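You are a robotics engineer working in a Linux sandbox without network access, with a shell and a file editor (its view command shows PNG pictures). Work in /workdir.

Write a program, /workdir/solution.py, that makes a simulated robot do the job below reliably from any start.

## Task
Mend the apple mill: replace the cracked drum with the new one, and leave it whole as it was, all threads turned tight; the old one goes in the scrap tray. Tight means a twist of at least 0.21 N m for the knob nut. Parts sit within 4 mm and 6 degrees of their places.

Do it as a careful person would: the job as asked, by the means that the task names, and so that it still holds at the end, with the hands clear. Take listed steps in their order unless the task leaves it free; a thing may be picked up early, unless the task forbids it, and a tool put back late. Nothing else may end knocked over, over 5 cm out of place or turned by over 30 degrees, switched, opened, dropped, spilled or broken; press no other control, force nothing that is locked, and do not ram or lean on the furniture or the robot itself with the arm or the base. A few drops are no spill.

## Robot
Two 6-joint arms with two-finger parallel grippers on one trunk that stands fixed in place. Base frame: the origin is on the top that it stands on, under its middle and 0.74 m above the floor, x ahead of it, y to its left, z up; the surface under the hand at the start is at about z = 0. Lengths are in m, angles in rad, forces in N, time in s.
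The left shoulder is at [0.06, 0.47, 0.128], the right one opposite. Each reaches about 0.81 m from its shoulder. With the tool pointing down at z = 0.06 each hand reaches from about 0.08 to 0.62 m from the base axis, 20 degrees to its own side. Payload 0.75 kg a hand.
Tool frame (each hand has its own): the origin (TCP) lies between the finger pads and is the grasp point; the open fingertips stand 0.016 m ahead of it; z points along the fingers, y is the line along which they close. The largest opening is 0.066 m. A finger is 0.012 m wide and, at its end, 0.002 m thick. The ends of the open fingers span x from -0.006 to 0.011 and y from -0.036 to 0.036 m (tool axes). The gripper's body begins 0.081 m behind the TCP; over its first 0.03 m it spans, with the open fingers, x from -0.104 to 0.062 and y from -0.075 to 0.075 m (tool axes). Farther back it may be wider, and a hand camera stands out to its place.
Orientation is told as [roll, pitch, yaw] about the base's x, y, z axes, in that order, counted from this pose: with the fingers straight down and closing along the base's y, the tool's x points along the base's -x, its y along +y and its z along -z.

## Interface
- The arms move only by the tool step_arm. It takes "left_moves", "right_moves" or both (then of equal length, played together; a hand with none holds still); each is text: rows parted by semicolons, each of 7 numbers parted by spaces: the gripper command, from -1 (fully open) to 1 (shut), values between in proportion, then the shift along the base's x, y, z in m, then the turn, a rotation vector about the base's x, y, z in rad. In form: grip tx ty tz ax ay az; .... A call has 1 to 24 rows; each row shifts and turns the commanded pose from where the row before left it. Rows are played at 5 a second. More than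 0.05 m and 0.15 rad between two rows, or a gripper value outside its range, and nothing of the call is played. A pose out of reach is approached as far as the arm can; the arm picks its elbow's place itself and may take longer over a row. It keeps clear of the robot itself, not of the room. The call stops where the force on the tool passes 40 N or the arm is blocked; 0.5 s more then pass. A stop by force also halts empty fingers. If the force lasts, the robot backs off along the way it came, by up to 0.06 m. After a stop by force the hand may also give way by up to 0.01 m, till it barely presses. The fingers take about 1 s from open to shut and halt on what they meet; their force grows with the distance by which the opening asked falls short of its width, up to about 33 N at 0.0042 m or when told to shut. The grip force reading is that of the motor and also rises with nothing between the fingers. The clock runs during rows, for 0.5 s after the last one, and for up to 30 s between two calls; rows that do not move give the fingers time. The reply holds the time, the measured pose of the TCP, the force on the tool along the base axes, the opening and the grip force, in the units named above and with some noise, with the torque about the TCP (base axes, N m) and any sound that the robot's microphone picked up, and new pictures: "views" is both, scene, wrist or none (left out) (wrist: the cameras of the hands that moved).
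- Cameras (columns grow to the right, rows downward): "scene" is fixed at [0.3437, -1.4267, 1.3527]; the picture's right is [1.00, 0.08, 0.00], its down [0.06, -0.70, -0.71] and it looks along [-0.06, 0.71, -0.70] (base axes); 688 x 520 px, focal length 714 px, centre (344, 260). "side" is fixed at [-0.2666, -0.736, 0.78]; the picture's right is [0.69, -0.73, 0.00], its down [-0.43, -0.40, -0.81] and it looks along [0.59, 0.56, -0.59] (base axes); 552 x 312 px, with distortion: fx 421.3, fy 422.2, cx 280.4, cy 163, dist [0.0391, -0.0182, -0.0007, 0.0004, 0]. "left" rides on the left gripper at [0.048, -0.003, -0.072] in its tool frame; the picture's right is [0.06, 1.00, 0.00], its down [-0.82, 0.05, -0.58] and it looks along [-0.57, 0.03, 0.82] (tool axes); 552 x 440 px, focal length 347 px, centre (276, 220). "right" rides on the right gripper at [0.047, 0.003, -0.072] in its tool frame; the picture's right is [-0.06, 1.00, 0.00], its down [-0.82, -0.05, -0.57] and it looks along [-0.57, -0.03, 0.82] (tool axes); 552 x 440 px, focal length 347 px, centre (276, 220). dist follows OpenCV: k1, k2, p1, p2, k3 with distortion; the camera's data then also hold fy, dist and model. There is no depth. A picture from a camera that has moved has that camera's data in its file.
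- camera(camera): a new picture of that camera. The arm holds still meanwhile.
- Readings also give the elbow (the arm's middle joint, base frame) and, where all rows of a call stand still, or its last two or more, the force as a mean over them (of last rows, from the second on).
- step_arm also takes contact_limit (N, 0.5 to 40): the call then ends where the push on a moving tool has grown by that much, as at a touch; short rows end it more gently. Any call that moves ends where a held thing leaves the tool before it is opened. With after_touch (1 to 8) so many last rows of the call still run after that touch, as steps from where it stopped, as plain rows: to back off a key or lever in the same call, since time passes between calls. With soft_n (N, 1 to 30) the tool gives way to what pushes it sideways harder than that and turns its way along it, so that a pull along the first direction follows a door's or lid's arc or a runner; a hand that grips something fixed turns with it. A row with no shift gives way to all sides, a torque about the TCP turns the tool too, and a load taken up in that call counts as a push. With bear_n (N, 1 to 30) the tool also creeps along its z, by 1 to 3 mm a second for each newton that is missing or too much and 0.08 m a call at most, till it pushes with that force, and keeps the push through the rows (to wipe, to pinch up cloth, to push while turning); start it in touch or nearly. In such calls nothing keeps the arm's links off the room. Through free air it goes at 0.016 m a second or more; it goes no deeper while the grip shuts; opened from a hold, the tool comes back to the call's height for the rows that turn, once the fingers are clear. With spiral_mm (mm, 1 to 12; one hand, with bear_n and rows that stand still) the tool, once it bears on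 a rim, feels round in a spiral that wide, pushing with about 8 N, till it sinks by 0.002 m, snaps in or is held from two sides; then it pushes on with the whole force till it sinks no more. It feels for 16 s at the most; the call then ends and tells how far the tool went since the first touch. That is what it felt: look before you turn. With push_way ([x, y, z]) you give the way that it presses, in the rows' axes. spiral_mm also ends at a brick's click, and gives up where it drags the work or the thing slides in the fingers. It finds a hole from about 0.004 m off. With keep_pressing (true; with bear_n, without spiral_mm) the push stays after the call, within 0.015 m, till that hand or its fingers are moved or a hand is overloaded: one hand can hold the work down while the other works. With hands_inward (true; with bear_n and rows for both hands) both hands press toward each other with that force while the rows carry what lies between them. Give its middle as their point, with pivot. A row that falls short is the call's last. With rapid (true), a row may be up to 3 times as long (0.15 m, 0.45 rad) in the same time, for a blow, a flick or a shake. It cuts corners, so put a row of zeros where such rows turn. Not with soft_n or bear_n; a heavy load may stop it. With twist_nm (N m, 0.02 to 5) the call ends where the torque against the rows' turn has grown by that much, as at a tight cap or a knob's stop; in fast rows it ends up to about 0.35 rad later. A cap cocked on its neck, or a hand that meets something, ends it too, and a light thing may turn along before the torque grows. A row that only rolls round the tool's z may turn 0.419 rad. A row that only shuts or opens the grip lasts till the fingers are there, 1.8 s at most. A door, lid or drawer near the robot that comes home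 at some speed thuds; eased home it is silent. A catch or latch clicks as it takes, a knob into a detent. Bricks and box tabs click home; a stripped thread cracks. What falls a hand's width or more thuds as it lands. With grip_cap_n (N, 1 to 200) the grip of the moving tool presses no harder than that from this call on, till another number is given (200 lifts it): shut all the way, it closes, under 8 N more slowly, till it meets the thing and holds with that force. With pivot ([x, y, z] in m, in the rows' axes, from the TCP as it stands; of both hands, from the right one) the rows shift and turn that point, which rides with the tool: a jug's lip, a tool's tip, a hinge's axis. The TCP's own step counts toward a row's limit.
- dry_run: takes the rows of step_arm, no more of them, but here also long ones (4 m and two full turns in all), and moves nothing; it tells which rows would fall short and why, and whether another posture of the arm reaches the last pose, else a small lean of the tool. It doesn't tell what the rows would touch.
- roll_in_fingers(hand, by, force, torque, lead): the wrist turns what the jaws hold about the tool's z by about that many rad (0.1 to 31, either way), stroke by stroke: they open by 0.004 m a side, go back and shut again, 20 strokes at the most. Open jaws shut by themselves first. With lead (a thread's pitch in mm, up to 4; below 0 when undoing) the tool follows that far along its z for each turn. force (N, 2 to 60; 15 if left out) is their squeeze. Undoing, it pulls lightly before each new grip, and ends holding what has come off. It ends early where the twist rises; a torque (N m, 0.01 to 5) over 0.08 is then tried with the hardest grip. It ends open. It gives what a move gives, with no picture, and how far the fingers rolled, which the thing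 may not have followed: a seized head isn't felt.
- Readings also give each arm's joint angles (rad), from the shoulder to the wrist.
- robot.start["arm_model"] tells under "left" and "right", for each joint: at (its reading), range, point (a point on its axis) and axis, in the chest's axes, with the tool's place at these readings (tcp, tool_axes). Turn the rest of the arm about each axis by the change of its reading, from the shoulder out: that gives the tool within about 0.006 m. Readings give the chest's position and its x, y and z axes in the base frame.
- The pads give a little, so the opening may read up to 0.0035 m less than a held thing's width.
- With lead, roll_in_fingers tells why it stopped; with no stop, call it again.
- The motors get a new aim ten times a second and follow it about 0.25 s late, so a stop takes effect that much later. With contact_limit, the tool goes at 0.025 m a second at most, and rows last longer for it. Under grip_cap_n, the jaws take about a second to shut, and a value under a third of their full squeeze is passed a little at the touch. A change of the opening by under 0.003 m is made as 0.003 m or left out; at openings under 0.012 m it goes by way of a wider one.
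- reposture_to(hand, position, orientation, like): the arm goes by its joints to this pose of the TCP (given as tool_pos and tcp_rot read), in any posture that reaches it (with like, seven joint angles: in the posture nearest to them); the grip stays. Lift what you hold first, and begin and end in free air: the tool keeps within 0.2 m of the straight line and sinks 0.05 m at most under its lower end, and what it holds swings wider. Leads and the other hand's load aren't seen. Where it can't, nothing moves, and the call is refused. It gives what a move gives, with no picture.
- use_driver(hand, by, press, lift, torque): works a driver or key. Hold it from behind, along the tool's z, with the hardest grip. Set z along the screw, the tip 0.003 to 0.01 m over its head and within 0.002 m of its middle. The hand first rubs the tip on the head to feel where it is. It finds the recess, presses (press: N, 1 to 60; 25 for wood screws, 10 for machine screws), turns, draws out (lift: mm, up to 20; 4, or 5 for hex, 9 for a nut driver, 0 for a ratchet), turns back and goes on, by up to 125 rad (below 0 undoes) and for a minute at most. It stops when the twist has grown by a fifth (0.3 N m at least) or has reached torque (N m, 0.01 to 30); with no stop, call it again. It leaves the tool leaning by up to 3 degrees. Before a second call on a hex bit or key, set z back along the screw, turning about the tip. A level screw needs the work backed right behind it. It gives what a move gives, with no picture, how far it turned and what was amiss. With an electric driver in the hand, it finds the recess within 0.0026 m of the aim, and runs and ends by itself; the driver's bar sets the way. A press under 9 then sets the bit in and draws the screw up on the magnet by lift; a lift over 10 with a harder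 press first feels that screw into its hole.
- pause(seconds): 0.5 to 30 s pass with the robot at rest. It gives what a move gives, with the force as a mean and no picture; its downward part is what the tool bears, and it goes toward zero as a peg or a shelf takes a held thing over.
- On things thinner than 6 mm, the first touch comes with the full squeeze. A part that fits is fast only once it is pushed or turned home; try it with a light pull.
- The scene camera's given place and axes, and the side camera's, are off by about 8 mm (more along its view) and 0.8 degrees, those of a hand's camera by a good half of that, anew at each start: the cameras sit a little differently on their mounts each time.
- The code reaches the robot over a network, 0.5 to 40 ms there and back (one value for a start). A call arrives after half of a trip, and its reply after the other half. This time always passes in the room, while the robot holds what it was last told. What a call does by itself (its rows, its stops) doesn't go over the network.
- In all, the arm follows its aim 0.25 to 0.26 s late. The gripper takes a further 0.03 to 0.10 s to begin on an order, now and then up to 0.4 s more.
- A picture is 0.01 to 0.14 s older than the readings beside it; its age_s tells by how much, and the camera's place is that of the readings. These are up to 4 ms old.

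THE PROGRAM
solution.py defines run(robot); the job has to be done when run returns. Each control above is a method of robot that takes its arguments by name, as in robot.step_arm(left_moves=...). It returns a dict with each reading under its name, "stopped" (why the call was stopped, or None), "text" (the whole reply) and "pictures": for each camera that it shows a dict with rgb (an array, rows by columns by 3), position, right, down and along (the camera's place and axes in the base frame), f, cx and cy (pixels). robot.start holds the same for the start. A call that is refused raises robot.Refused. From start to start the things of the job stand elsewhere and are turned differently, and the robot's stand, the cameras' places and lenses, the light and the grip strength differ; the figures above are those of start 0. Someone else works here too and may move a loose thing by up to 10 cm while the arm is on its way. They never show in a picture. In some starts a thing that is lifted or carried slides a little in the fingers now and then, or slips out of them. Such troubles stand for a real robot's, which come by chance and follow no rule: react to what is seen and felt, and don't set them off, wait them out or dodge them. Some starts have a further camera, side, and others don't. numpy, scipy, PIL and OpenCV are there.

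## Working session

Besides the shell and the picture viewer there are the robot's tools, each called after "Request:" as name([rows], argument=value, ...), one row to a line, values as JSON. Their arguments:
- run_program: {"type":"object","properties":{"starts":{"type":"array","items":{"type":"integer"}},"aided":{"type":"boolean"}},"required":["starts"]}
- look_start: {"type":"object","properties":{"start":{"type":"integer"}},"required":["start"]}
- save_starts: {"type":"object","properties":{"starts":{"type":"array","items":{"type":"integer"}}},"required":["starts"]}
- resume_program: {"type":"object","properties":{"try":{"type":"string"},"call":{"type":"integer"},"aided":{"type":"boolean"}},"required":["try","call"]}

Start 0 reads:
t: 0.0
left_tool_pos: [0.2726, 0.0947, 0.3152]
left_tcp_rot: [0.012, 0.009, -0.005]
left_ft_force: [-1.2, -1.0, 0.0]
left_wrist_torque: [-0.02, -0.02, -0.05]
left_opening: 0.0659
left_finger_force: 0.1
left_joint angles: [1.054, 0.367, 0.0, 0.764, 0.002, 2.026, 1.049]
left_elbow: [0.1401, 0.328, 0.387]
right_tool_pos: [0.2628, -0.1195, 0.3152]
right_tcp_rot: [-0.012, 0.007, 0.003]
right_ft_force: [0.8, -0.2, -0.9]
right_wrist_torque: [-0.01, -0.01, 0.0]
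right_opening: 0.0659
right_finger_force: 0.1
right_joint angles: [1.045, 0.237, 0.0, 0.962, 0.002, 1.958, 1.042]
right_elbow: [0.124, -0.359, 0.4061]
chest position: [0.0, -0.0001, 0.1279]
chest axes: [[1.0, 0.0, 0.0], [0.0, 1.0, 0.0], [0.0, 0.0, 1.0]]
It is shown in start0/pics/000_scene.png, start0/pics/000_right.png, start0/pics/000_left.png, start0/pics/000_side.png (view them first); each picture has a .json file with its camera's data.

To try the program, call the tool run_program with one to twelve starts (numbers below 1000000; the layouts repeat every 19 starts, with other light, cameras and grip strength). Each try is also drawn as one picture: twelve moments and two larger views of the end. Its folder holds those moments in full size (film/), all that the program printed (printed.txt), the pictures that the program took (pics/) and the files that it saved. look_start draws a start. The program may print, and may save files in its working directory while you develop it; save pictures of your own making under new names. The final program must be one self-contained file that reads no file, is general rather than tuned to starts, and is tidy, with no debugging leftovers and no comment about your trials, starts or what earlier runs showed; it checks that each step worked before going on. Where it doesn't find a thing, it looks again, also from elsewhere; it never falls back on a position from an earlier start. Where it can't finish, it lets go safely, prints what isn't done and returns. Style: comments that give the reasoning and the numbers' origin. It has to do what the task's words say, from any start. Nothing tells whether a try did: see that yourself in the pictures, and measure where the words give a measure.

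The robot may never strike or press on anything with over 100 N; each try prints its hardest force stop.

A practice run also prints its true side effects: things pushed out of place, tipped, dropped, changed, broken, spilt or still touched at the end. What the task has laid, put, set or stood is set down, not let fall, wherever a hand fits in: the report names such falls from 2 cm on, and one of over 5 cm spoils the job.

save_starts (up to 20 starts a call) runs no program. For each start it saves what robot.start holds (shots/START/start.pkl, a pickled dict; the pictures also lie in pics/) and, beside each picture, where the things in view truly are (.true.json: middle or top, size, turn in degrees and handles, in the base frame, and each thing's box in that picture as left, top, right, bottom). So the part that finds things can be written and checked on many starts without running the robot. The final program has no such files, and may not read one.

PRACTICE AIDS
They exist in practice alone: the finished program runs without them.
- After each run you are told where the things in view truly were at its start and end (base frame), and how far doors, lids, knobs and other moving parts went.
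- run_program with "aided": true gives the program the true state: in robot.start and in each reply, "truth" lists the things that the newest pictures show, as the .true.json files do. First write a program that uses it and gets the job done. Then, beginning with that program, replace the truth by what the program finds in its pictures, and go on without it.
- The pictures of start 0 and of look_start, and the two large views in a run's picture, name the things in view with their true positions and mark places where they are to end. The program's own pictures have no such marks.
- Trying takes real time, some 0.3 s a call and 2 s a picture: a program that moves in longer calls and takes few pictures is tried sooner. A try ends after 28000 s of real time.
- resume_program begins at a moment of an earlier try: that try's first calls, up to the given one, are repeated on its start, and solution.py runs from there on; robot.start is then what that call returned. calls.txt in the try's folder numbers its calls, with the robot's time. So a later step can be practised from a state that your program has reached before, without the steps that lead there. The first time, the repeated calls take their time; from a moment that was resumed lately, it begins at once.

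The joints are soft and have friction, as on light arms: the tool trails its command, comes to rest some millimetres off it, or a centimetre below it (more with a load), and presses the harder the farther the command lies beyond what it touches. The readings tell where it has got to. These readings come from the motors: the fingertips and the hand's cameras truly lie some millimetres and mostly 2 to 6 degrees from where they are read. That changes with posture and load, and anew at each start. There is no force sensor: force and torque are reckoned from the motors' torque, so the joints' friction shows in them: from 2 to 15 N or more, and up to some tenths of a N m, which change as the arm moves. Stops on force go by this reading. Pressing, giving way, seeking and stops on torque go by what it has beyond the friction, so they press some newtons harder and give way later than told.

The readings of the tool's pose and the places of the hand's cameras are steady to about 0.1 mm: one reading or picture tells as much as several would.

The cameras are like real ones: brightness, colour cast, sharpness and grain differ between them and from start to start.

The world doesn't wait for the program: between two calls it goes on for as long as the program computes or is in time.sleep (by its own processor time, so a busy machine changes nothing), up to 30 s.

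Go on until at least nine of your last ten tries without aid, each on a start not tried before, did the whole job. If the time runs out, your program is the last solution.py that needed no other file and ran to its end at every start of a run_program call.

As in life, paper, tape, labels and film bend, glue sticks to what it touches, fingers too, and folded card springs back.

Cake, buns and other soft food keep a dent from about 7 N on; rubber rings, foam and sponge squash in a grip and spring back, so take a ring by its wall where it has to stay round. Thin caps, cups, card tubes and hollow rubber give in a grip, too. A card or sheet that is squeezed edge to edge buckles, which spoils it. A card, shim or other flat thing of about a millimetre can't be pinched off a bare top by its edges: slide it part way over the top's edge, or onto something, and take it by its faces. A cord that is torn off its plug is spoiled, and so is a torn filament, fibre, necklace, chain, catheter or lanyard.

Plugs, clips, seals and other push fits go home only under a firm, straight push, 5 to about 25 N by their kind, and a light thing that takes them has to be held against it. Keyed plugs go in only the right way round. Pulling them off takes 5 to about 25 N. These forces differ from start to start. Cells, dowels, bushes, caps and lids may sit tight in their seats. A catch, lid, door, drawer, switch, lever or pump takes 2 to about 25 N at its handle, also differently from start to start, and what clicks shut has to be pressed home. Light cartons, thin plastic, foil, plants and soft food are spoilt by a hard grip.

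```bash
cd /workdir; ls -laR . | head -50; for f in start0/pics/*.json; do echo $f; cat $f; echo; done; nproc; free -g; python3 -V
```

```text
.:
total 16
drwxr-xr-x  4 agent agent 4096 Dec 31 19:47 .
drwxr-xr-x 22 root  root  4096 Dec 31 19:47 ..
drwxr-xr-x  2 agent agent 4096 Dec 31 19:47 pics
drwxr-xr-x  3 agent agent 4096 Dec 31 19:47 start0

./pics:
total 8
drwxr-xr-x 2 agent agent 4096 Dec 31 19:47 .
drwxr-xr-x 4 agent agent 4096 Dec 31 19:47 ..

./start0:
total 12
drwxr-xr-x 3 agent agent 4096 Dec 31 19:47 .
drwxr-xr-x 4 agent agent 4096 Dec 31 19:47 ..
drwxr-xr-x 2 agent agent 4096 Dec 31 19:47 pics

./start0/pics:
total 1452
drwxr-xr-x 2 agent agent   4096 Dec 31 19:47 .
drwxr-xr-x 3 agent agent   4096 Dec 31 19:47 ..
-rw-r--r-- 1 agent agent    196 Jan  1  1970 000_left.json
-rw-r--r-- 1 agent agent 352588 Jan  1  1970 000_left.png
-rw-r--r-- 1 agent agent    200 Jan  1  1970 000_right.json
-rw-r--r-- 1 agent agent 314038 Jan  1  1970 000_right.png
-rw-r--r-- 1 agent agent    197 Jan  1  1970 000_scene.json
-rw-r--r-- 1 agent agent 532027 Jan  1  1970 000_scene.png
-rw-r--r-- 1 agent agent    274 Jan  1  1970 000_side.json
-rw-r--r-- 1 agent agent 255692 Jan  1  1970 000_side.png
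start0/pics/000_left.json
{"position": [0.225, 0.0913, 0.3871], "right": [-0.0544, 0.9985, 0.0134], "down": [0.8216, 0.0371, 0.5689], "along": [0.5675, 0.042, -0.8223], "f": 346.8, "cx": 276.0, "cy": 220.0, "age_s": 0.043}
start0/pics/000_right.json
{"position": [0.2144, -0.1159, 0.3872], "right": [0.0562, 0.9983, -0.0123], "down": [0.8209, -0.0392, 0.5698], "along": [0.5683, -0.042, -0.8217], "f": 346.8, "cx": 276.0, "cy": 220.0, "age_s": 0.036}
start0/pics/000_scene.json
{"position": [0.3437, -1.4267, 1.3527], "right": [0.9967, 0.0806, 0.0], "down": [0.0567, -0.702, -0.7099], "along": [-0.0572, 0.7076, -0.7043], "f": 714.3, "cx": 344.0, "cy": 260.0, "age_s": 0.048}
start0/pics/000_side.json
{"position": [-0.2666, -0.736, 0.78], "right": [0.6882, -0.7255, 0.0], "down": [-0.4266, -0.4047, -0.8089], "along": [0.5869, 0.5566, -0.588], "f": 421.3, "cx": 280.4, "cy": 163.0, "fy": 422.2, "dist": [0.0391, -0.0182, -0.0007, 0.0004, 0], "model": "radial", "age_s": 0.05}
2
               total        used        free      shared  buff/cache   available
Mem:               3           0           3           0           0           3
Swap:              0           0           0
Python 3.13.15
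```

View /workdir/start0/pics/000_scene.png

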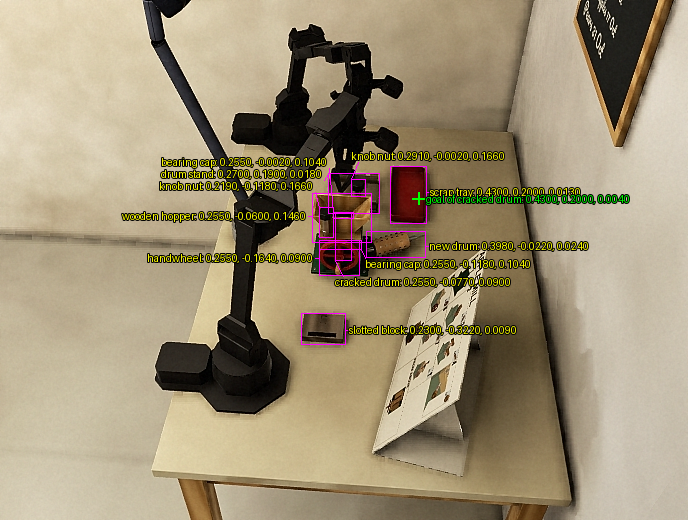

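View /workdir/start0/pics/000_right.png

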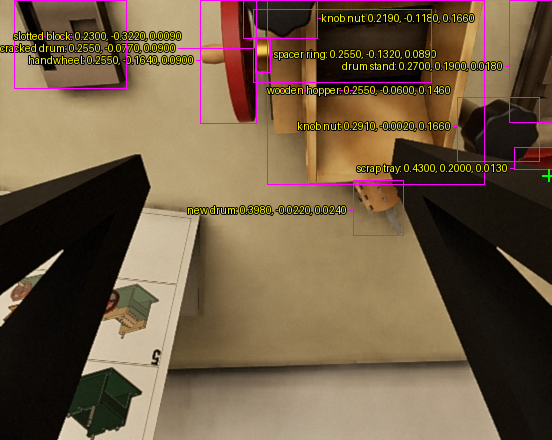

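View /workdir/start0/pics/000_left.png

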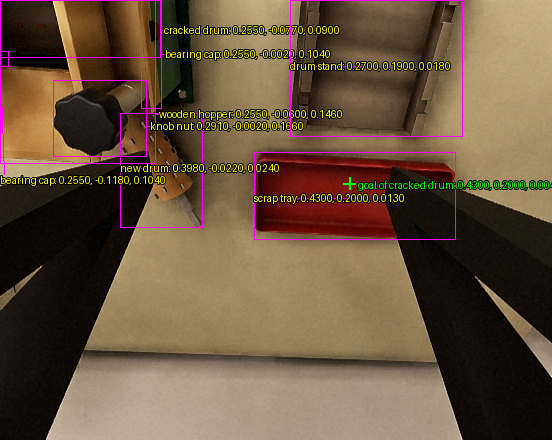

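View /workdir/start0/pics/000_side.png

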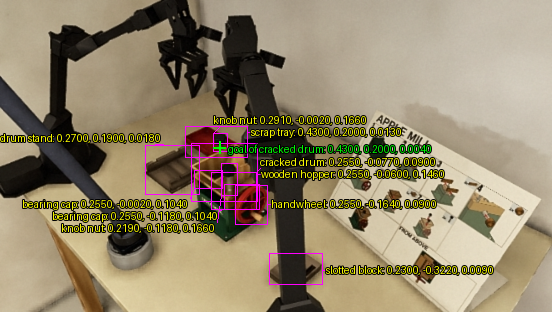

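Request:
save_starts(starts=[0,1,2,3,4,5,6,7,8,9,10,11,12,13,14,15,16,17,18])

```text
shots/0: start.pkl, pics/000_scene.true.json, pics/000_right.true.json, pics/000_left.true.json, pics/000_side.true.json
shots/1: start.pkl, pics/000_scene.true.json, pics/000_right.true.json, pics/000_left.true.json, pics/000_side.true.json
shots/2: start.pkl, pics/000_scene.true.json, pics/000_right.true.json, pics/000_left.true.json, pics/000_side.true.json
shots/3: start.pkl, pics/000_scene.true.json, pics/000_right.true.json, pics/000_left.true.json, pics/000_side.true.json
shots/4: start.pkl, pics/000_scene.true.json, pics/000_right.true.json, pics/000_left.true.json, pics/000_side.true.json
shots/5: start.pkl, pics/000_scene.true.json, pics/000_right.true.json, pics/000_left.true.json, pics/000_side.true.json
shots/6: start.pkl, pics/000_scene.true.json, pics/000_right.true.json, pics/000_left.true.json, pics/000_side.true.json
shots/7: start.pkl, pics/000_scene.true.json, pics/000_right.true.json, pics/000_left.true.json, pics/000_side.true.json
shots/8: start.pkl, pics/000_scene.true.json, pics/000_right.true.json, pics/000_left.true.json, pics/000_side.true.json
shots/9: start.pkl, pics/000_scene.true.json, pics/000_right.true.json, pics/000_left.true.json, pics/000_side.true.json
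shots/10: start.pkl, pics/000_scene.true.json, pics/000_right.true.json, pics/000_left.true.json, pics/000_side.true.json
shots/11: start.pkl, pics/000_scene.true.json, pics/000_right.true.json, pics/000_left.true.json, pics/000_side.true.json
shots/12: start.pkl, pics/000_scene.true.json, pics/000_right.true.json, pics/000_left.true.json, pics/000_side.true.json
shots/13: start.pkl, pics/000_scene.true.json, pics/000_right.true.json, pics/000_left.true.json, pics/000_side.true.json
shots/14: start.pkl, pics/000_scene.true.json, pics/000_right.true.json, pics/000_left.true.json, pics/000_side.true.json
shots/15: start.pkl, pics/000_scene.true.json, pics/000_right.true.json, pics/000_left.true.json, pics/000_side.true.json
shots/16: start.pkl, pics/000_scene.true.json, pics/000_right.true.json, pics/000_left.true.json, pics/000_side.true.json
shots/17: start.pkl, pics/000_scene.true.json, pics/000_right.true.json, pics/000_left.true.json, pics/000_side.true.json
shots/18: start.pkl, pics/000_scene.true.json, pics/000_right.true.json, pics/000_left.true.json, pics/000_side.true.json
```

```bash
cd /workdir; ls shots/*/pics | head -60; for f in shots/0/pics/*.true.json; do echo $f; cat $f; echo; done; python3 -c "
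import pickle
s=pickle.load(open('shots/0/start.pkl','rb'))
for k,v in s.items():
    if k=='pictures':
        for c,p in v.items(): print(c,{a:(b if a!='rgb' else b.shape) for a,b in p.items()})
    else: print(k,repr(v))
"; pip list 2>/dev/null
```

```text
shots/0/pics:
000_left.json
000_left.png
000_left.true.json
000_right.json
000_right.png
000_right.true.json
000_scene.json
000_scene.png
000_scene.true.json
000_side.json
000_side.png
000_side.true.json

shots/1/pics:
000_left.json
000_left.png
000_left.true.json
000_right.json
000_right.png
000_right.true.json
000_scene.json
000_scene.png
000_scene.true.json
000_side.json
000_side.png
000_side.true.json

shots/10/pics:
000_left.json
000_left.png
000_left.true.json
000_right.json
000_right.png
000_right.true.json
000_scene.json
000_scene.png
000_scene.true.json
000_side.json
000_side.png
000_side.true.json

shots/11/pics:
000_left.json
000_left.png
000_left.true.json
000_right.json
000_right.png
000_right.true.json
000_scene.json
000_scene.png
000_scene.true.json
000_side.json
000_side.png
000_side.true.json

shots/12/pics:
000_left.json
000_left.png
000_left.true.json
shots/0/pics/000_left.true.json
{"time_s": 0.0, "things": [{"name": "new drum", "centre": [0.398, -0.022, 0.024], "size": [0.172, 0.047, 0.047], "yaw": 27.0, "tilt": 0, "foot_top_z": [0.0, 0.047], "box": [120, 113, 202, 227]}, {"name": "spacer ring", "centre": [0.255, -0.132, 0.089], "size": [0.024, 0.024, 0.013], "yaw": 90.0, "tilt": 90, "foot_top_z": [0.077, 0.101]}, {"name": "handwheel", "centre": [0.255, -0.164, 0.09], "size": [0.1, 0.1, 0.046], "yaw": 90.0, "tilt": 90, "foot_top_z": [0.039, 0.14]}, {"name": "bearing cap", "centre": [0.255, -0.002, 0.104], "size": [0.014, 0.104, 0.028], "yaw": -90.0, "tilt": 0, "foot_top_z": [0.09, 0.118], "box":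 [141, 0, 161, 108]}, {"name": "bearing cap", "centre": [0.255, -0.118, 0.104], "size": [0.014, 0.104, 0.028], "yaw": -90.0, "tilt": 0, "foot_top_z": [0.09, 0.118], "box": [0, 51, 8, 66]}, {"name": "wooden hopper", "centre": [0.255, -0.06, 0.146], "size": [0.136, 0.144, 0.056], "yaw": -90.0, "tilt": 0, "foot_top_z": [0.118, 0.174], "box": [0, 0, 155, 163]}, {"name": "knob nut", "centre": [0.291, -0.002, 0.166], "size": [0.033, 0.033, 0.08], "yaw": -90.0, "tilt": 0, "foot_top_z": [0.126, 0.206], "box": [53, 80, 146, 156]}, {"name": "knob nut", "centre": [0.219, -0.118, 0.166], "size": [0.033, 0.033, 0.08], "yaw": -90.0, "tilt": 0, "foot_top_z": [0.126, 0.206]}, {"name": "cracked drum", "centre": [0.255, -0.077, 0.09], "size": [0.172, 0.047, 0.047], "yaw": -90.0, "tilt": 0, "foot_top_z": [0.067, 0.114], "box": [0, 0, 160, 57]}, {"name": "scrap tray inside", "top": [0.43, 0.2, 0.004], "size": [0.22, 0.09], "yaw": -90.0}, {"name": "drum stand", "centre": [0.27, 0.19, 0.018], "size": [0.14, 0.15, 0.036], "yaw": -90.0, "tilt": 0, "foot_top_z": [0.0, 0.036], "box": [290, 0, 462, 136]}, {"name": "scrap tray", "centre": [0.43, 0.2, 0.013], "size": [0.23, 0.1, 0.025], "yaw": -90.0, "tilt": 0, "foot_top_z": [0.0, 0.025], "box": [254, 152, 455, 239]}, {"name": "slotted block", "centre": [0.23, -0.322, 0.009], "size": [0.074, 0.1, 0.018], "yaw": -90.0, "tilt": 0, "foot_top_z": [0.0, 0.018]}]}
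shots/0/pics/000_right.true.json
{"time_s": 0.0, "things": [{"name": "new drum", "centre": [0.398, -0.022, 0.024], "size": [0.172, 0.047, 0.047], "yaw": 27.0, "tilt": 0, "foot_top_z": [0.0, 0.047], "box": [353, 180, 403, 235]}, {"name": "spacer ring", "centre": [0.255, -0.132, 0.089], "size": [0.024, 0.024, 0.013], "yaw": 90.0, "tilt": 90, "foot_top_z": [0.077, 0.101], "box": [255, 37, 270, 72]}, {"name": "handwheel", "centre": [0.255, -0.164, 0.09], "size": [0.1, 0.1, 0.046], "yaw": 90.0, "tilt": 90, "foot_top_z": [0.039, 0.14], "box": [200, 0, 256, 123]}, {"name": "bearing cap", "centre": [0.255, -0.002, 0.104], "size": [0.014, 0.104, 0.028], "yaw": -90.0, "tilt": 0, "foot_top_z": [0.09, 0.118]}, {"name": "bearing cap", "centre": [0.255, -0.118, 0.104], "size": [0.014, 0.104, 0.028], "yaw": -90.0, "tilt": 0, "foot_top_z": [0.09, 0.118]}, {"name": "wooden hopper", "centre": [0.255, -0.06, 0.146], "size": [0.136, 0.144, 0.056], "yaw": -90.0, "tilt": 0, "foot_top_z": [0.118, 0.174], "box": [267, 0, 484, 184]}, {"name": "knob nut", "centre": [0.291, -0.002, 0.166], "size": [0.033, 0.033, 0.08], "yaw": -90.0, "tilt": 0, "foot_top_z": [0.126, 0.206], "box": [457, 97, 539, 161]}, {"name": "knob nut", "centre": [0.219, -0.118, 0.166], "size": [0.033, 0.033, 0.08], "yaw": -90.0, "tilt": 0, "foot_top_z": [0.126, 0.206], "box": [243, 0, 317, 38]}, {"name": "cracked drum", "centre": [0.255, -0.077, 0.09], "size": [0.172, 0.047, 0.047], "yaw": -90.0, "tilt": 0, "foot_top_z": [0.067, 0.114], "box": [253, 9, 431, 82]}, {"name": "scrap tray inside", "top": [0.43, 0.2, 0.004], "size": [0.22, 0.09], "yaw": -90.0}, {"name": "drum stand", "centre": [0.27, 0.19, 0.018], "size": [0.14, 0.15, 0.036], "yaw": -90.0, "tilt": 0, "foot_top_z": [0.0, 0.036], "box": [509, 0, 552, 122]}, {"name": "scrap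 tray", "centre": [0.43, 0.2, 0.013], "size": [0.23, 0.1, 0.025], "yaw": -90.0, "tilt": 0, "foot_top_z": [0.0, 0.025], "box": [514, 147, 552, 169]}, {"name": "slotted block", "centre": [0.23, -0.322, 0.009], "size": [0.074, 0.1, 0.018], "yaw": -90.0, "tilt": 0, "foot_top_z": [0.0, 0.018], "box": [14, 0, 126, 88]}]}
shots/0/pics/000_scene.true.json
{"time_s": 0.0, "things": [{"name": "new drum", "centre": [0.398, -0.022, 0.024], "size": [0.172, 0.047, 0.047], "yaw": 27.0, "tilt": 0, "foot_top_z": [0.0, 0.047], "box": [366, 231, 425, 257]}, {"name": "spacer ring", "centre": [0.255, -0.132, 0.089], "size": [0.024, 0.024, 0.013], "yaw": 90.0, "tilt": 90, "foot_top_z": [0.077, 0.101]}, {"name": "handwheel", "centre": [0.255, -0.164, 0.09], "size": [0.1, 0.1, 0.046], "yaw": 90.0, "tilt": 90, "foot_top_z": [0.039, 0.14], "box": [319, 240, 359, 275]}, {"name": "bearing cap", "centre": [0.255, -0.002, 0.104], "size": [0.014, 0.104, 0.028], "yaw": -90.0, "tilt": 0, "foot_top_z": [0.09, 0.118], "box": [333, 212, 353, 218]}, {"name": "bearing cap", "centre": [0.255, -0.118, 0.104], "size": [0.014, 0.104, 0.028], "yaw": -90.0, "tilt": 0, "foot_top_z": [0.09, 0.118], "box": [319, 240, 361, 249]}, {"name": "wooden hopper", "centre": [0.255, -0.06, 0.146], "size": [0.136, 0.144, 0.056], "yaw": -90.0, "tilt": 0, "foot_top_z": [0.118, 0.174], "box": [312, 193, 371, 242]}, {"name": "knob nut", "centre": [0.291, -0.002, 0.166], "size": [0.033, 0.033, 0.08], "yaw": -90.0, "tilt": 0, "foot_top_z": [0.126, 0.206], "box": [351, 179, 365, 196]}, {"name": "knob nut", "centre": [0.219, -0.118, 0.166], "size": [0.033, 0.033, 0.08], "yaw": -90.0, "tilt": 0, "foot_top_z": [0.126, 0.206], "box": [319, 207, 333, 237]}, {"name": "cracked drum", "centre": [0.255, -0.077, 0.09], "size": [0.172, 0.047, 0.047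], "yaw": -90.0, "tilt": 0, "foot_top_z": [0.067, 0.114], "box": [335, 212, 351, 260]}, {"name": "scrap tray inside", "top": [0.43, 0.2, 0.004], "size": [0.22, 0.09], "yaw": -90.0}, {"name": "drum stand", "centre": [0.27, 0.19, 0.018], "size": [0.14, 0.15, 0.036], "yaw": -90.0, "tilt": 0, "foot_top_z": [0.0, 0.036], "box": [328, 173, 379, 213]}, {"name": "scrap tray", "centre": [0.43, 0.2, 0.013], "size": [0.23, 0.1, 0.025], "yaw": -90.0, "tilt": 0, "foot_top_z": [0.0, 0.025], "box": [390, 166, 426, 223]}, {"name": "slotted block", "centre": [0.23, -0.322, 0.009], "size": [0.074, 0.1, 0.018], "yaw": -90.0, "tilt": 0, "foot_top_z": [0.0, 0.018], "box": [301, 313, 345, 344]}]}
shots/0/pics/000_side.true.json
{"time_s": 0.0, "things": [{"name": "new drum", "centre": [0.398, -0.022, 0.024], "size": [0.172, 0.047, 0.047], "yaw": 27.0, "tilt": 0, "foot_top_z": [0.0, 0.047]}, {"name": "spacer ring", "centre": [0.255, -0.132, 0.089], "size": [0.024, 0.024, 0.013], "yaw": 90.0, "tilt": 90, "foot_top_z": [0.077, 0.101]}, {"name": "handwheel", "centre": [0.255, -0.164, 0.09], "size": [0.1, 0.1, 0.046], "yaw": 90.0, "tilt": 90, "foot_top_z": [0.039, 0.14], "box": [235, 185, 267, 224]}, {"name": "bearing cap", "centre": [0.255, -0.002, 0.104], "size": [0.014, 0.104, 0.028], "yaw": -90.0, "tilt": 0, "foot_top_z": [0.09, 0.118], "box": [194, 170, 222, 188]}, {"name": "bearing cap", "centre": [0.255, -0.118, 0.104], "size": [0.014, 0.104, 0.028], "yaw": -90.0, "tilt": 0, "foot_top_z": [0.09, 0.118], "box": [224, 184, 259, 209]}, {"name": "wooden hopper", "centre": [0.255, -0.06, 0.146], "size": [0.136, 0.144, 0.056], "yaw": -90.0, "tilt": 0, "foot_top_z": [0.118, 0.174], "box": [191, 143, 257, 201]}, {"name": "knob nut", "centre": [0.291, -0.002, 0.166], "size": [0.033, 0.033, 0.08], "yaw":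 -90.0, "tilt": 0, "foot_top_z": [0.126, 0.206], "box": [213, 133, 227, 151]}, {"name": "knob nut", "centre": [0.219, -0.118, 0.166], "size": [0.033, 0.033, 0.08], "yaw": -90.0, "tilt": 0, "foot_top_z": [0.126, 0.206], "box": [221, 163, 237, 195]}, {"name": "cracked drum", "centre": [0.255, -0.077, 0.09], "size": [0.172, 0.047, 0.047], "yaw": -90.0, "tilt": 0, "foot_top_z": [0.067, 0.114], "box": [211, 172, 256, 209]}, {"name": "scrap tray inside", "top": [0.43, 0.2, 0.004], "size": [0.22, 0.09], "yaw": -90.0}, {"name": "drum stand", "centre": [0.27, 0.19, 0.018], "size": [0.14, 0.15, 0.036], "yaw": -90.0, "tilt": 0, "foot_top_z": [0.0, 0.036], "box": [145, 145, 199, 194]}, {"name": "scrap tray", "centre": [0.43, 0.2, 0.013], "size": [0.23, 0.1, 0.025], "yaw": -90.0, "tilt": 0, "foot_top_z": [0.0, 0.025], "box": [185, 126, 247, 157]}, {"name": "slotted block", "centre": [0.23, -0.322, 0.009], "size": [0.074, 0.1, 0.018], "yaw": -90.0, "tilt": 0, "foot_top_z": [0.0, 0.018], "box": [269, 253, 322, 284]}]}
stopped None
text 't: 0.0\nleft_tool_pos: [0.2726, 0.0947, 0.3152]\nleft_tcp_rot: [0.012, 0.009, -0.005]\nleft_ft_force: [-1.2, -1.0, 0.0]\nleft_wrist_torque: [-0.02, -0.02, -0.05]\nleft_opening: 0.0659\nleft_finger_force: 0.1\nleft_joint angles: [1.054, 0.367, 0.0, 0.764, 0.002, 2.026, 1.049]\nleft_elbow: [0.1401, 0.328, 0.387]\nright_tool_pos: [0.2628, -0.1195, 0.3152]\nright_tcp_rot: [-0.012, 0.007, 0.003]\nright_ft_force: [0.8, -0.2, -0.9]\nright_wrist_torque: [-0.01, -0.01, 0.0]\nright_opening: 0.0659\nright_finger_force: 0.1\nright_joint angles: [1.045, 0.237, 0.0, 0.962, 0.002, 1.958, 1.042]\nright_elbow: [0.124, -0.359, 0.4061]\nchest position: [0.0, -0.0001, 0.1279]\nchest axes: [[1.0, 0.0, 0.0], [0.0, 1.0, 0.0], [0.0, 0.0, 1.0]]'
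t 0.0
left_tool_pos [0.2726, 0.0947, 0.3152]
left_tcp_rot [0.012, 0.009, -0.005]
left_ft_force [-1.2, -1.0, 0.0]
left_wrist_torque [-0.02, -0.02, -0.05]
left_opening 0.0659
left_finger_force 0.1
left_joint angles [1.054, 0.367, 0.0, 0.764, 0.002, 2.026, 1.049]
left_elbow [0.1401, 0.328, 0.387]
right_tool_pos [0.2628, -0.1195, 0.3152]
right_tcp_rot [-0.012, 0.007, 0.003]
right_ft_force [0.8, -0.2, -0.9]
right_wrist_torque [-0.01, -0.01, 0.0]
right_opening 0.0659
right_finger_force 0.1
right_joint angles [1.045, 0.237, 0.0, 0.962, 0.002, 1.958, 1.042]
right_elbow [0.124, -0.359, 0.4061]
chest position [0.0, -0.0001, 0.1279]
chest axes [[1.0, 0.0, 0.0], [0.0, 1.0, 0.0], [0.0, 0.0, 1.0]]
scene {'position': array([ 0.3437, -1.4267,  1.3527]), 'right': array([0.9967, 0.0806, 0.    ]), 'down': array([ 0.0567, -0.702 , -0.7099]), 'along': array([-0.0572,  0.7076, -0.7043]), 'f': 714.3, 'cx': 344.0, 'cy': 260.0, 'age_s': 0.048, 'rgb': (520, 688, 3)}
right {'position': array([ 0.2144, -0.1159,  0.3872]), 'right': array([ 0.0562,  0.9983, -0.0123]), 'down': array([ 0.8209, -0.0392,  0.5698]), 'along': array([ 0.5683, -0.042 , -0.8217]), 'f': 346.8, 'cx': 276.0, 'cy': 220.0, 'age_s': 0.036, 'rgb': (440, 552, 3)}
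left {'position': array([0.225 , 0.0913, 0.3871]), 'right': array([-0.0544,  0.9985,  0.0134]), 'down': array([0.8216, 0.0371, 0.5689]), 'along': array([ 0.5675,  0.042 , -0.8223]), 'f': 346.8, 'cx': 276.0, 'cy': 220.0, 'age_s': 0.043, 'rgb': (440, 552, 3)}
side {'position': array([-0.2666, -0.736 ,  0.78  ]), 'right': array([ 0.6882, -0.7255,  0.    ]), 'down': array([-0.4266, -0.4047, -0.8089]), 'along': array([ 0.5869,  0.5566, -0.588 ]), 'f': 421.3, 'cx': 280.4, 'cy': 163.0, 'fy': 422.2, 'dist': array([ 0.0391, -0.0182, -0.0007,  0.0004,  0.    ]), 'model': 'radial', 'age_s': 0.05, 'rgb': (312, 552, 3)}
arm_model {'left': {'at': [1.05488, 0.366, 0.00017, 0.76411, 0.00227, 2.02703, 1.04912], 'range': [[-3.05433, 3.05433], [-1.81514, 1.22173], [0.0, 0.0], [0.03491, 3.10669], [-3.05433, 3.05433], [-1.8326, 2.19911], [-3.05433, 3.05433]], 'point': [[0.06, 0.47, -0.048], [0.06, 0.47, 0.0], [0.06, 0.47, 0.0], [0.1404, 0.3282, 0.2588], [0.2296, 0.1709, 0.3442], [0.2743, 0.0922, 0.3868], [0.2733, 0.0935, 0.2821]], 'axis': [[0.0, 0.0, -1.0], [0.8698, 0.4933, 0.0], [0.0, 0.0, 0.0], [0.8698, 0.4933, 0.0], [-0.4462, 0.7867, -0.4265], [0.8703, 0.4925, -0.002], [0.0094, -0.0125, 0.9999]], 'slides': [False, False, False, False, False, False, False], 'tcp': [0.2725, 0.0947, 0.1871], 'tool_axes': [[-0.9999, 0.0059, 0.0087], [0.006, 0.9999, 0.0124], [-0.0086, 0.0125, -0.9999]]}, 'right': {'at': [1.04615, 0.23719, 0.0, 0.9608, 0.00105, 1.95826, 1.04249], 'range': [[-3.05433, 3.05433], [-1.81514, 1.22173], [0.0, 0.0], [0.03491, 3.10669], [-3.05433, 3.05433], [-1.8326, 2.19911], [-3.05433, 3.05433]], 'point': [[0.06, -0.47, -0.048], [0.06, -0.47, 0.0], [0.06, -0.47, 0.0], [0.1243, -0.3589, 0.2776], [0.2176, -0.1977, 0.3505], [0.2642, -0.1171, 0.3869], [0.2634, -0.1183, 0.2822]], 'axis':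 [[0.0, 0.0, 1.0], [-0.8655, 0.5009, 0.0], [0.0, 0.0, 0.0], [-0.8655, 0.5009, 0.0], [0.4665, 0.8061, 0.3642], [-0.8657, 0.5005, 0.0009], [-0.0082, -0.0123, -0.9999]], 'slides': [False, False, False, False, False, False, False], 'tcp': [0.2627, -0.1195, 0.1872], 'tool_axes': [[-1.0, -0.0033, 0.0074], [-0.0033, 0.9999, -0.0122], [-0.0074, -0.0123, -0.9999]]}}
```

```bash
cd /workdir; python3 -c "
import json
for s in range(19):
    t=json.load(open(f'shots/{s}/pics/000_scene.true.json'))['things']
    print('START',s)
    for x in t:
        if x['name'] in ('scrap tray inside',): continue
        print('  ',x['name'],x.get('centre'),x['size'],x['yaw'],x.get('tilt'))
"; python3 -c "
import numpy,scipy,PIL,cv2;print(numpy.__version__,scipy.__version__,PIL.__version__,cv2.__version__)"; python3 -c "import numba" ; python3 -c "import matplotlib"; python3 -c "import torch"; python3 -c "import mujoco"; which gcc g++ cc
```

```text
START 0
   new drum [0.398, -0.022, 0.024] [0.172, 0.047, 0.047] 27.0 0
   spacer ring [0.255, -0.132, 0.089] [0.024, 0.024, 0.013] 90.0 90
   handwheel [0.255, -0.164, 0.09] [0.1, 0.1, 0.046] 90.0 90
   bearing cap [0.255, -0.002, 0.104] [0.014, 0.104, 0.028] -90.0 0
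   bearing cap [0.255, -0.118, 0.104] [0.014, 0.104, 0.028] -90.0 0
   wooden hopper [0.255, -0.06, 0.146] [0.136, 0.144, 0.056] -90.0 0
   knob nut [0.291, -0.002, 0.166] [0.033, 0.033, 0.08] -90.0 0
   knob nut [0.219, -0.118, 0.166] [0.033, 0.033, 0.08] -90.0 0
   cracked drum [0.255, -0.077, 0.09] [0.172, 0.047, 0.047] -90.0 0
   drum stand [0.27, 0.19, 0.018] [0.14, 0.15, 0.036] -90.0 0
   scrap tray [0.43, 0.2, 0.013] [0.23, 0.1, 0.025] -90.0 0
   slotted block [0.23, -0.322, 0.009] [0.074, 0.1, 0.018] -90.0 0
START 1
   new drum [0.04, 0.18, 0.03] [0.172, 0.047, 0.047] -148.0 0
   handwheel [0.205, -0.164, 0.09] [0.1, 0.1, 0.046] 90.0 90
   bearing cap [0.205, -0.002, 0.104] [0.014, 0.104, 0.028] -90.0 0
   bearing cap [0.205, -0.118, 0.104] [0.014, 0.104, 0.028] -90.0 0
   wooden hopper [0.205, -0.06, 0.146] [0.136, 0.144, 0.056] -90.0 0
   knob nut [0.241, -0.002, 0.166] [0.033, 0.033, 0.08] -90.0 0
   knob nut [0.169, -0.118, 0.166] [0.033, 0.033, 0.08] -90.0 0
   cracked drum [0.205, -0.077, 0.09] [0.172, 0.047, 0.047] -90.0 0
   scrap tray [0.38, 0.2, 0.013] [0.23, 0.1, 0.025] -90.0 0
   drum stand [0.104, 0.21, 0.018] [0.14, 0.15, 0.036] -56.0 0
   slotted block [0.18, -0.322, 0.009] [0.074, 0.1, 0.018] -90.0 0
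   leaflet [0.5, -0.39, 0.133] [0.42, 0.193, 0.265] -87.0 0
START 2
   new drum [0.068, 0.224, 0.024] [0.172, 0.047, 0.047] 24.0 170
   spacer ring [0.255, -0.133, 0.089] [0.024, 0.024, 0.013] 90.0 90
   handwheel [0.255, -0.164, 0.09] [0.1, 0.1, 0.046] 90.0 90
   bearing cap [0.255, -0.002, 0.104] [0.014, 0.104, 0.028] -90.0 0
   bearing cap [0.255, -0.118, 0.104] [0.014, 0.104, 0.028] -90.0 0
   wooden hopper [0.255, -0.06, 0.146] [0.136, 0.144, 0.056] -90.0 0
   knob nut [0.291, -0.002, 0.166] [0.033, 0.033, 0.08] -90.0 0
   knob nut [0.219, -0.118, 0.166] [0.033, 0.033, 0.08] -90.0 0
   cracked drum [0.255, -0.077, 0.09] [0.172, 0.047, 0.047] -90.0 0
   drum stand [0.229, 0.178, 0.018] [0.14, 0.15, 0.036] -115.0 0
   slotted block [0.23, -0.322, 0.009] [0.074, 0.1, 0.018] -90.0 0
   scrap tray [0.43, 0.2, 0.013] [0.23, 0.1, 0.025] -90.0 0
START 3
   new drum [0.093, 0.165, 0.024] [0.172, 0.047, 0.047] 67.0 0
   handwheel [0.255, -0.064, 0.09] [0.1, 0.1, 0.046] 90.0 90
   bearing cap [0.255, 0.098, 0.104] [0.014, 0.104, 0.028] -90.0 0
   bearing cap [0.255, -0.018, 0.104] [0.014, 0.104, 0.028] -90.0 0
   wooden hopper [0.255, 0.04, 0.146] [0.136, 0.144, 0.056] -90.0 0
   knob nut [0.291, 0.098, 0.166] [0.033, 0.033, 0.08] -90.0 0
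   knob nut [0.219, -0.018, 0.166] [0.033, 0.033, 0.08] -90.0 0
   cracked drum [0.255, 0.023, 0.09] [0.172, 0.047, 0.047] -90.0 0
   drum stand [0.27, 0.29, 0.018] [0.14, 0.15, 0.036] -90.0 0
   scrap tray [0.43, 0.3, 0.013] [0.23, 0.1, 0.025] -90.0 0
   leaflet [0.507, -0.256, 0.133] [0.42, 0.193, 0.265] -106.0 0
   slotted block [0.23, -0.222, 0.009] [0.074, 0.1, 0.018] -90.0 0
START 4
   new drum [0.104, -0.141, 0.024] [0.172, 0.047, 0.047] -105.0 0
   spacer ring [0.255, -0.133, 0.089] [0.024, 0.024, 0.013] 90.0 90
   handwheel [0.255, -0.164, 0.09] [0.1, 0.1, 0.046] 90.0 90
   bearing cap [0.255, -0.002, 0.104] [0.014, 0.104, 0.028] -90.0 0
   bearing cap [0.255, -0.118, 0.104] [0.014, 0.104, 0.028] -90.0 0
   wooden hopper [0.255, -0.06, 0.146] [0.136, 0.144, 0.056] -90.0 0
   knob nut [0.291, -0.002, 0.166] [0.033, 0.033, 0.08] -90.0 0
   knob nut [0.219, -0.118, 0.166] [0.033, 0.033, 0.08] -90.0 0
   cracked drum [0.255, -0.077, 0.09] [0.172, 0.047, 0.047] -90.0 0
   drum stand [0.27, 0.19, 0.018] [0.14, 0.15, 0.036] -90.0 0
   slotted block [0.23, -0.322, 0.009] [0.074, 0.1, 0.018] -90.0 0
   scrap tray [0.43, 0.2, 0.013] [0.23, 0.1, 0.025] -90.0 0
START 5
   new drum [0.039, 0.2, 0.024] [0.172, 0.047, 0.047] -125.0 0
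   spacer ring [0.255, 0.068, 0.089] [0.024, 0.024, 0.013] 90.0 90
   handwheel [0.255, 0.036, 0.09] [0.1, 0.1, 0.046] 90.0 90
   bearing cap [0.255, 0.198, 0.104] [0.014, 0.104, 0.028] -90.0 0
   bearing cap [0.255, 0.082, 0.104] [0.014, 0.104, 0.028] -90.0 0
   wooden hopper [0.255, 0.14, 0.146] [0.136, 0.144, 0.056] -90.0 0
   knob nut [0.291, 0.198, 0.166] [0.033, 0.033, 0.08] -90.0 0
   knob nut [0.219, 0.082, 0.166] [0.033, 0.033, 0.08] -90.0 0
   drum stand [0.27, 0.39, 0.018] [0.14, 0.15, 0.036] -90.0 0
   scrap tray [0.43, 0.4, 0.013] [0.23, 0.1, 0.025] -90.0 0
   leaflet [0.519, -0.225, 0.133] [0.42, 0.193, 0.265] -90.0 0
START 6
   new drum [0.139, 0.218, 0.028] [0.172, 0.047, 0.047] 33.0 4
   handwheel [0.255, -0.064, 0.09] [0.1, 0.1, 0.046] 90.0 90
   bearing cap [0.255, 0.098, 0.104] [0.014, 0.104, 0.028] -90.0 0
   bearing cap [0.255, -0.018, 0.104] [0.014, 0.104, 0.028] -90.0 0
   wooden hopper [0.255, 0.04, 0.146] [0.136, 0.144, 0.056] -90.0 0
   knob nut [0.291, 0.098, 0.166] [0.033, 0.033, 0.08] -90.0 0
   knob nut [0.219, -0.018, 0.166] [0.033, 0.033, 0.08] -90.0 0
   cracked drum [0.255, 0.023, 0.09] [0.172, 0.047, 0.047] -90.0 0
   drum stand [0.231, 0.216, 0.018] [0.14, 0.15, 0.036] -81.0 0
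   leaflet [0.5, -0.366, 0.133] [0.42, 0.193, 0.265] -96.0 0
   scrap tray [0.43, 0.3, 0.013] [0.23, 0.1, 0.025] -90.0 0
   slotted block [0.23, -0.222, 0.009] [0.074, 0.1, 0.018] -90.0 0
START 7
   new drum [0.02, 0.255, 0.026] [0.172, 0.047, 0.047] 146.0 82
   handwheel [0.155, -0.114, 0.09] [0.1, 0.1, 0.046] 90.0 90
   bearing cap [0.155, 0.048, 0.104] [0.014, 0.104, 0.028] -90.0 0
   bearing cap [0.155, -0.068, 0.104] [0.014, 0.104, 0.028] -90.0 0
   wooden hopper [0.155, -0.01, 0.146] [0.136, 0.144, 0.056] -90.0 0
   knob nut [0.191, 0.048, 0.166] [0.033, 0.033, 0.08] -90.0 0
   knob nut [0.119, -0.068, 0.166] [0.033, 0.033, 0.08] -90.0 0
   cracked drum [0.155, -0.027, 0.09] [0.172, 0.047, 0.047] -90.0 0
   scrap tray [0.33, 0.25, 0.013] [0.23, 0.1, 0.025] -90.0 0
   drum stand [0.137, 0.259, 0.018] [0.14, 0.15, 0.036] -88.0 0
   leaflet [0.464, -0.21, 0.133] [0.42, 0.193, 0.265] -104.0 0
   slotted block [0.13, -0.272, 0.009] [0.074, 0.1, 0.018] -90.0 0
START 8
   new drum [0.064, 0.144, 0.024] [0.172, 0.047, 0.047] -124.0 0
   spacer ring [0.255, -0.133, 0.089] [0.024, 0.024, 0.013] 90.0 90
   handwheel [0.255, -0.164, 0.09] [0.1, 0.1, 0.046] 90.0 90
   bearing cap [0.255, -0.002, 0.104] [0.014, 0.104, 0.028] -90.0 0
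   bearing cap [0.255, -0.118, 0.104] [0.014, 0.104, 0.028] -90.0 0
   wooden hopper [0.255, -0.06, 0.146] [0.136, 0.144, 0.056] -90.0 0
   knob nut [0.291, -0.002, 0.166] [0.033, 0.033, 0.08] -90.0 0
   knob nut [0.219, -0.118, 0.166] [0.033, 0.033, 0.08] -90.0 0
   cracked drum [0.255, -0.077, 0.09] [0.172, 0.047, 0.047] -90.0 0
   drum stand [0.27, 0.19, 0.018] [0.14, 0.15, 0.036] -90.0 0
   leaflet [0.495, -0.257, 0.133] [0.42, 0.193, 0.265] -95.0 0
   scrap tray [0.43, 0.2, 0.013] [0.23, 0.1, 0.025] -90.0 0
   slotted block [0.23, -0.322, 0.009] [0.074, 0.1, 0.018] -90.0 0
START 9
   new drum [0.25, 0.073, 0.024] [0.172, 0.047, 0.047] 146.0 0
   handwheel [0.255, -0.164, 0.09] [0.1, 0.1, 0.046] 90.0 90
   bearing cap [0.255, -0.002, 0.104] [0.014, 0.104, 0.028] -90.0 0
   bearing cap [0.255, -0.118, 0.104] [0.014, 0.104, 0.028] -90.0 0
   wooden hopper [0.255, -0.06, 0.146] [0.136, 0.144, 0.056] -90.0 0
   knob nut [0.291, -0.002, 0.166] [0.033, 0.033, 0.08] -90.0 0
   knob nut [0.219, -0.118, 0.166] [0.033, 0.033, 0.08] -90.0 0
   cracked drum [0.255, -0.077, 0.09] [0.172, 0.047, 0.047] -90.0 0
   drum stand [0.27, 0.19, 0.018] [0.14, 0.15, 0.036] -90.0 0
   slotted block [0.23, -0.322, 0.009] [0.074, 0.1, 0.018] -90.0 0
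   leaflet [0.547, -0.348, 0.133] [0.42, 0.193, 0.265] -97.0 0
   scrap tray [0.43, 0.2, 0.013] [0.23, 0.1, 0.025] -90.0 0
START 10
   new drum [0.064, 0.208, 0.024] [0.172, 0.047, 0.047] 98.0 0
   handwheel [0.255, 0.036, 0.09] [0.1, 0.1, 0.046] 90.0 90
   bearing cap [0.255, 0.198, 0.104] [0.014, 0.104, 0.028] -90.0 0
   bearing cap [0.255, 0.082, 0.104] [0.014, 0.104, 0.028] -90.0 0
   wooden hopper [0.255, 0.14, 0.146] [0.136, 0.144, 0.056] -90.0 0
   knob nut [0.291, 0.198, 0.166] [0.033, 0.033, 0.08] -90.0 0
   knob nut [0.219, 0.082, 0.166] [0.033, 0.033, 0.08] -90.0 0
   cracked drum [0.255, 0.123, 0.09] [0.172, 0.047, 0.047] -90.0 0
   drum stand [0.27, 0.39, 0.018] [0.14, 0.15, 0.036] -90.0 0
   scrap tray [0.43, 0.4, 0.013] [0.23, 0.1, 0.025] -90.0 0
START 11
   new drum [0.172, 0.119, 0.024] [0.172, 0.047, 0.047] 7.0 0
   spacer ring [0.255, -0.083, 0.089] [0.024, 0.024, 0.013] 90.0 90
   handwheel [0.255, -0.114, 0.09] [0.1, 0.1, 0.046] 90.0 90
   bearing cap [0.255, 0.048, 0.104] [0.014, 0.104, 0.028] -90.0 0
   bearing cap [0.255, -0.068, 0.104] [0.014, 0.104, 0.028] -90.0 0
   wooden hopper [0.255, -0.01, 0.146] [0.136, 0.144, 0.056] -90.0 0
   knob nut [0.291, 0.048, 0.166] [0.033, 0.033, 0.08] -90.0 0
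   knob nut [0.219, -0.068, 0.166] [0.033, 0.033, 0.08] -90.0 0
   cracked drum [0.255, -0.027, 0.09] [0.172, 0.047, 0.047] -90.0 0
   drum stand [0.27, 0.24, 0.018] [0.14, 0.15, 0.036] -90.0 0
   slotted block [0.23, -0.272, 0.009] [0.074, 0.1, 0.018] -90.0 0
   scrap tray [0.43, 0.25, 0.013] [0.23, 0.1, 0.025] -90.0 0
   leaflet [0.536, -0.262, 0.133] [0.42, 0.193, 0.265] -93.0 0
START 12
   new drum [0.126, -0.058, 0.024] [0.172, 0.047, 0.047] -104.0 0
   spacer ring [0.255, -0.133, 0.089] [0.024, 0.024, 0.013] 90.0 90
   handwheel [0.255, -0.164, 0.09] [0.1, 0.1, 0.046] 90.0 90
   bearing cap [0.255, -0.002, 0.104] [0.014, 0.104, 0.028] -90.0 0
   bearing cap [0.255, -0.118, 0.104] [0.014, 0.104, 0.028] -90.0 0
   wooden hopper [0.255, -0.06, 0.146] [0.136, 0.144, 0.056] -90.0 0
   knob nut [0.291, -0.002, 0.166] [0.033, 0.033, 0.08] -90.0 0
   knob nut [0.219, -0.118, 0.166] [0.033, 0.033, 0.08] -90.0 0
   cracked drum [0.255, -0.077, 0.09] [0.172, 0.047, 0.047] -90.0 0
   drum stand [0.27, 0.19, 0.018] [0.14, 0.15, 0.036] -90.0 0
   slotted block [0.23, -0.322, 0.009] [0.074, 0.1, 0.018] -90.0 0
   scrap tray [0.43, 0.2, 0.013] [0.23, 0.1, 0.025] -90.0 0
   leaflet [0.559, -0.371, 0.133] [0.42, 0.193, 0.265] -75.0 0
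START 13
   new drum [0.233, 0.067, 0.024] [0.172, 0.047, 0.047] -10.0 0
   handwheel [0.255, -0.164, 0.09] [0.1, 0.1, 0.046] 90.0 90
   bearing cap [0.255, -0.002, 0.104] [0.014, 0.104, 0.028] -90.0 0
   bearing cap [0.255, -0.118, 0.104] [0.014, 0.104, 0.028] -90.0 0
   wooden hopper [0.255, -0.06, 0.146] [0.136, 0.144, 0.056] -90.0 0
   knob nut [0.291, -0.002, 0.166] [0.033, 0.033, 0.08] -90.0 0
   knob nut [0.219, -0.118, 0.166] [0.033, 0.033, 0.08] -90.0 0
   cracked drum [0.255, -0.077, 0.09] [0.172, 0.047, 0.047] -90.0 0
   drum stand [0.27, 0.19, 0.018] [0.14, 0.15, 0.036] -90.0 0
   slotted block [0.23, -0.322, 0.009] [0.074, 0.1, 0.018] -90.0 0
   leaflet [0.497, -0.387, 0.133] [0.42, 0.193, 0.265] -89.0 0
   scrap tray [0.43, 0.2, 0.013] [0.23, 0.1, 0.025] -90.0 0
START 14
   new drum [0.073, 0.249, 0.03] [0.172, 0.047, 0.047] 14.0 0
   spacer ring [0.155, -0.082, 0.089] [0.024, 0.024, 0.013] 90.0 90
   handwheel [0.155, -0.114, 0.09] [0.1, 0.1, 0.046] 90.0 90
   bearing cap [0.155, 0.048, 0.104] [0.014, 0.104, 0.028] -90.0 0
   bearing cap [0.155, -0.068, 0.104] [0.014, 0.104, 0.028] -90.0 0
   wooden hopper [0.155, -0.01, 0.146] [0.136, 0.144, 0.056] -90.0 0
   knob nut [0.191, 0.048, 0.166] [0.033, 0.033, 0.08] -90.0 0
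   knob nut [0.119, -0.068, 0.166] [0.033, 0.033, 0.08] -90.0 0
   cracked drum [0.155, -0.027, 0.09] [0.172, 0.047, 0.047] -90.0 0
   leaflet [0.5, -0.414, 0.133] [0.42, 0.193, 0.265] -78.0 0
   scrap tray [0.33, 0.25, 0.013] [0.23, 0.1, 0.025] -90.0 0
   drum stand [0.131, 0.254, 0.018] [0.14, 0.15, 0.036] -71.0 0
   slotted block [0.13, -0.272, 0.009] [0.074, 0.1, 0.018] -90.0 0
START 15
   new drum [0.163, 0.079, 0.024] [0.172, 0.047, 0.047] -15.0 0
   spacer ring [0.255, -0.133, 0.089] [0.024, 0.024, 0.013] 90.0 90
   handwheel [0.255, -0.164, 0.09] [0.1, 0.1, 0.046] 90.0 90
   bearing cap [0.255, -0.002, 0.104] [0.014, 0.104, 0.028] -90.0 0
   bearing cap [0.255, -0.118, 0.104] [0.014, 0.104, 0.028] -90.0 0
   wooden hopper [0.255, -0.06, 0.146] [0.136, 0.144, 0.056] -90.0 0
   knob nut [0.291, -0.002, 0.166] [0.033, 0.033, 0.08] -90.0 0
   knob nut [0.219, -0.118, 0.166] [0.033, 0.033, 0.08] -90.0 0
   cracked drum [0.255, -0.077, 0.09] [0.172, 0.047, 0.047] -90.0 0
   drum stand [0.27, 0.19, 0.018] [0.14, 0.15, 0.036] -90.0 0
   slotted block [0.23, -0.322, 0.009] [0.074, 0.1, 0.018] -90.0 0
   scrap tray [0.43, 0.2, 0.013] [0.23, 0.1, 0.025] -90.0 0
START 16
   new drum [0.051, 0.129, 0.028] [0.172, 0.047, 0.047] 20.0 11
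   handwheel [0.255, -0.064, 0.09] [0.1, 0.1, 0.046] 90.0 90
   bearing cap [0.255, 0.098, 0.104] [0.014, 0.104, 0.028] -90.0 0
   bearing cap [0.255, -0.018, 0.104] [0.014, 0.104, 0.028] -90.0 0
   wooden hopper [0.255, 0.04, 0.146] [0.136, 0.144, 0.056] -90.0 0
   knob nut [0.291, 0.098, 0.166] [0.033, 0.033, 0.08] -90.0 0
   knob nut [0.219, -0.018, 0.166] [0.033, 0.033, 0.08] -90.0 0
   cracked drum [0.255, 0.023, 0.09] [0.172, 0.047, 0.047] -90.0 0
   drum stand [0.127, 0.194, 0.018] [0.14, 0.15, 0.036] -59.0 0
   scrap tray [0.43, 0.3, 0.013] [0.23, 0.1, 0.025] -90.0 0
   leaflet [0.502, -0.206, 0.133] [0.42, 0.193, 0.265] -93.0 0
   slotted block [0.23, -0.222, 0.009] [0.074, 0.1, 0.018] -90.0 0
START 17
   new drum [0.244, 0.057, 0.024] [0.172, 0.047, 0.047] 169.0 0
   spacer ring [0.255, -0.133, 0.089] [0.024, 0.024, 0.013] 90.0 90
   handwheel [0.255, -0.164, 0.09] [0.1, 0.1, 0.046] 90.0 90
   bearing cap [0.255, -0.002, 0.104] [0.014, 0.104, 0.028] -90.0 0
   bearing cap [0.255, -0.118, 0.104] [0.014, 0.104, 0.028] -90.0 0
   wooden hopper [0.255, -0.06, 0.146] [0.136, 0.144, 0.056] -90.0 0
   knob nut [0.291, -0.002, 0.166] [0.033, 0.033, 0.08] -90.0 0
   knob nut [0.219, -0.118, 0.166] [0.033, 0.033, 0.08] -90.0 0
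   cracked drum [0.255, -0.077, 0.09] [0.172, 0.047, 0.047] -90.0 0
   drum stand [0.27, 0.19, 0.018] [0.14, 0.15, 0.036] -90.0 0
   slotted block [0.23, -0.322, 0.009] [0.074, 0.1, 0.018] -90.0 0
   scrap tray [0.43, 0.2, 0.013] [0.23, 0.1, 0.025] -90.0 0
   leaflet [0.526, -0.305, 0.133] [0.42, 0.193, 0.265] -99.0 0
START 18
   new drum [0.156, 0.221, 0.029] [0.172, 0.047, 0.047] 31.0 11
   spacer ring [0.255, -0.132, 0.089] [0.024, 0.024, 0.013] 90.0 90
   handwheel [0.255, -0.164, 0.09] [0.1, 0.1, 0.046] 90.0 90
   bearing cap [0.255, -0.002, 0.104] [0.014, 0.104, 0.028] -90.0 0
   bearing cap [0.255, -0.118, 0.104] [0.014, 0.104, 0.028] -90.0 0
   wooden hopper [0.255, -0.06, 0.146] [0.136, 0.144, 0.056] -90.0 0
   knob nut [0.291, -0.002, 0.166] [0.033, 0.033, 0.08] -90.0 0
   knob nut [0.219, -0.118, 0.166] [0.033, 0.033, 0.08] -90.0 0
   cracked drum [0.255, -0.077, 0.09] [0.172, 0.047, 0.047] -90.0 0
   drum stand [0.238, 0.224, 0.018] [0.14, 0.15, 0.036] -75.0 0
   scrap tray [0.43, 0.2, 0.013] [0.23, 0.1, 0.025] -90.0 0
   slotted block [0.23, -0.322, 0.009] [0.074, 0.1, 0.018] -90.0 0
2.3.5 1.16.1 12.3.0 4.12.0Traceback (most recent call last):
  File "<string>", line 1, in <module>
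    import numba
ModuleNotFoundError: No module named 'numba'
Traceback (most recent call last):
  File "<string>", line 1, in <module>
    import matplotlib
ModuleNotFoundError: No module named 'matplotlib'
Traceback (most recent call last):
  File "<string>", line 1, in <module>
    import torch
ModuleNotFoundError: No module named 'torch'
which: no gcc in (/usr/local/sbin:/usr/local/bin:/usr/sbin:/usr/bin:/sbin:/bin)
which: no g++ in (/usr/local/sbin:/usr/local/bin:/usr/sbin:/usr/bin:/sbin:/bin)
which: no cc in (/usr/local/sbin:/usr/local/bin:/usr/sbin:/usr/bin:/sbin:/bin)
```

```bash
cd /workdir; mkdir -p v; python3 -c "
from PIL import Image
im=Image.open('shots/0/pics/000_side.png'); im.resize((1656,936),Image.LANCZOS).save('v/a.png')
im=Image.open('shots/0/pics/000_scene.png').crop((260,130,520,400)); im.resize((1040,1080),Image.LANCZOS).save('v/b.png')
"
```

```text
(no output)
```

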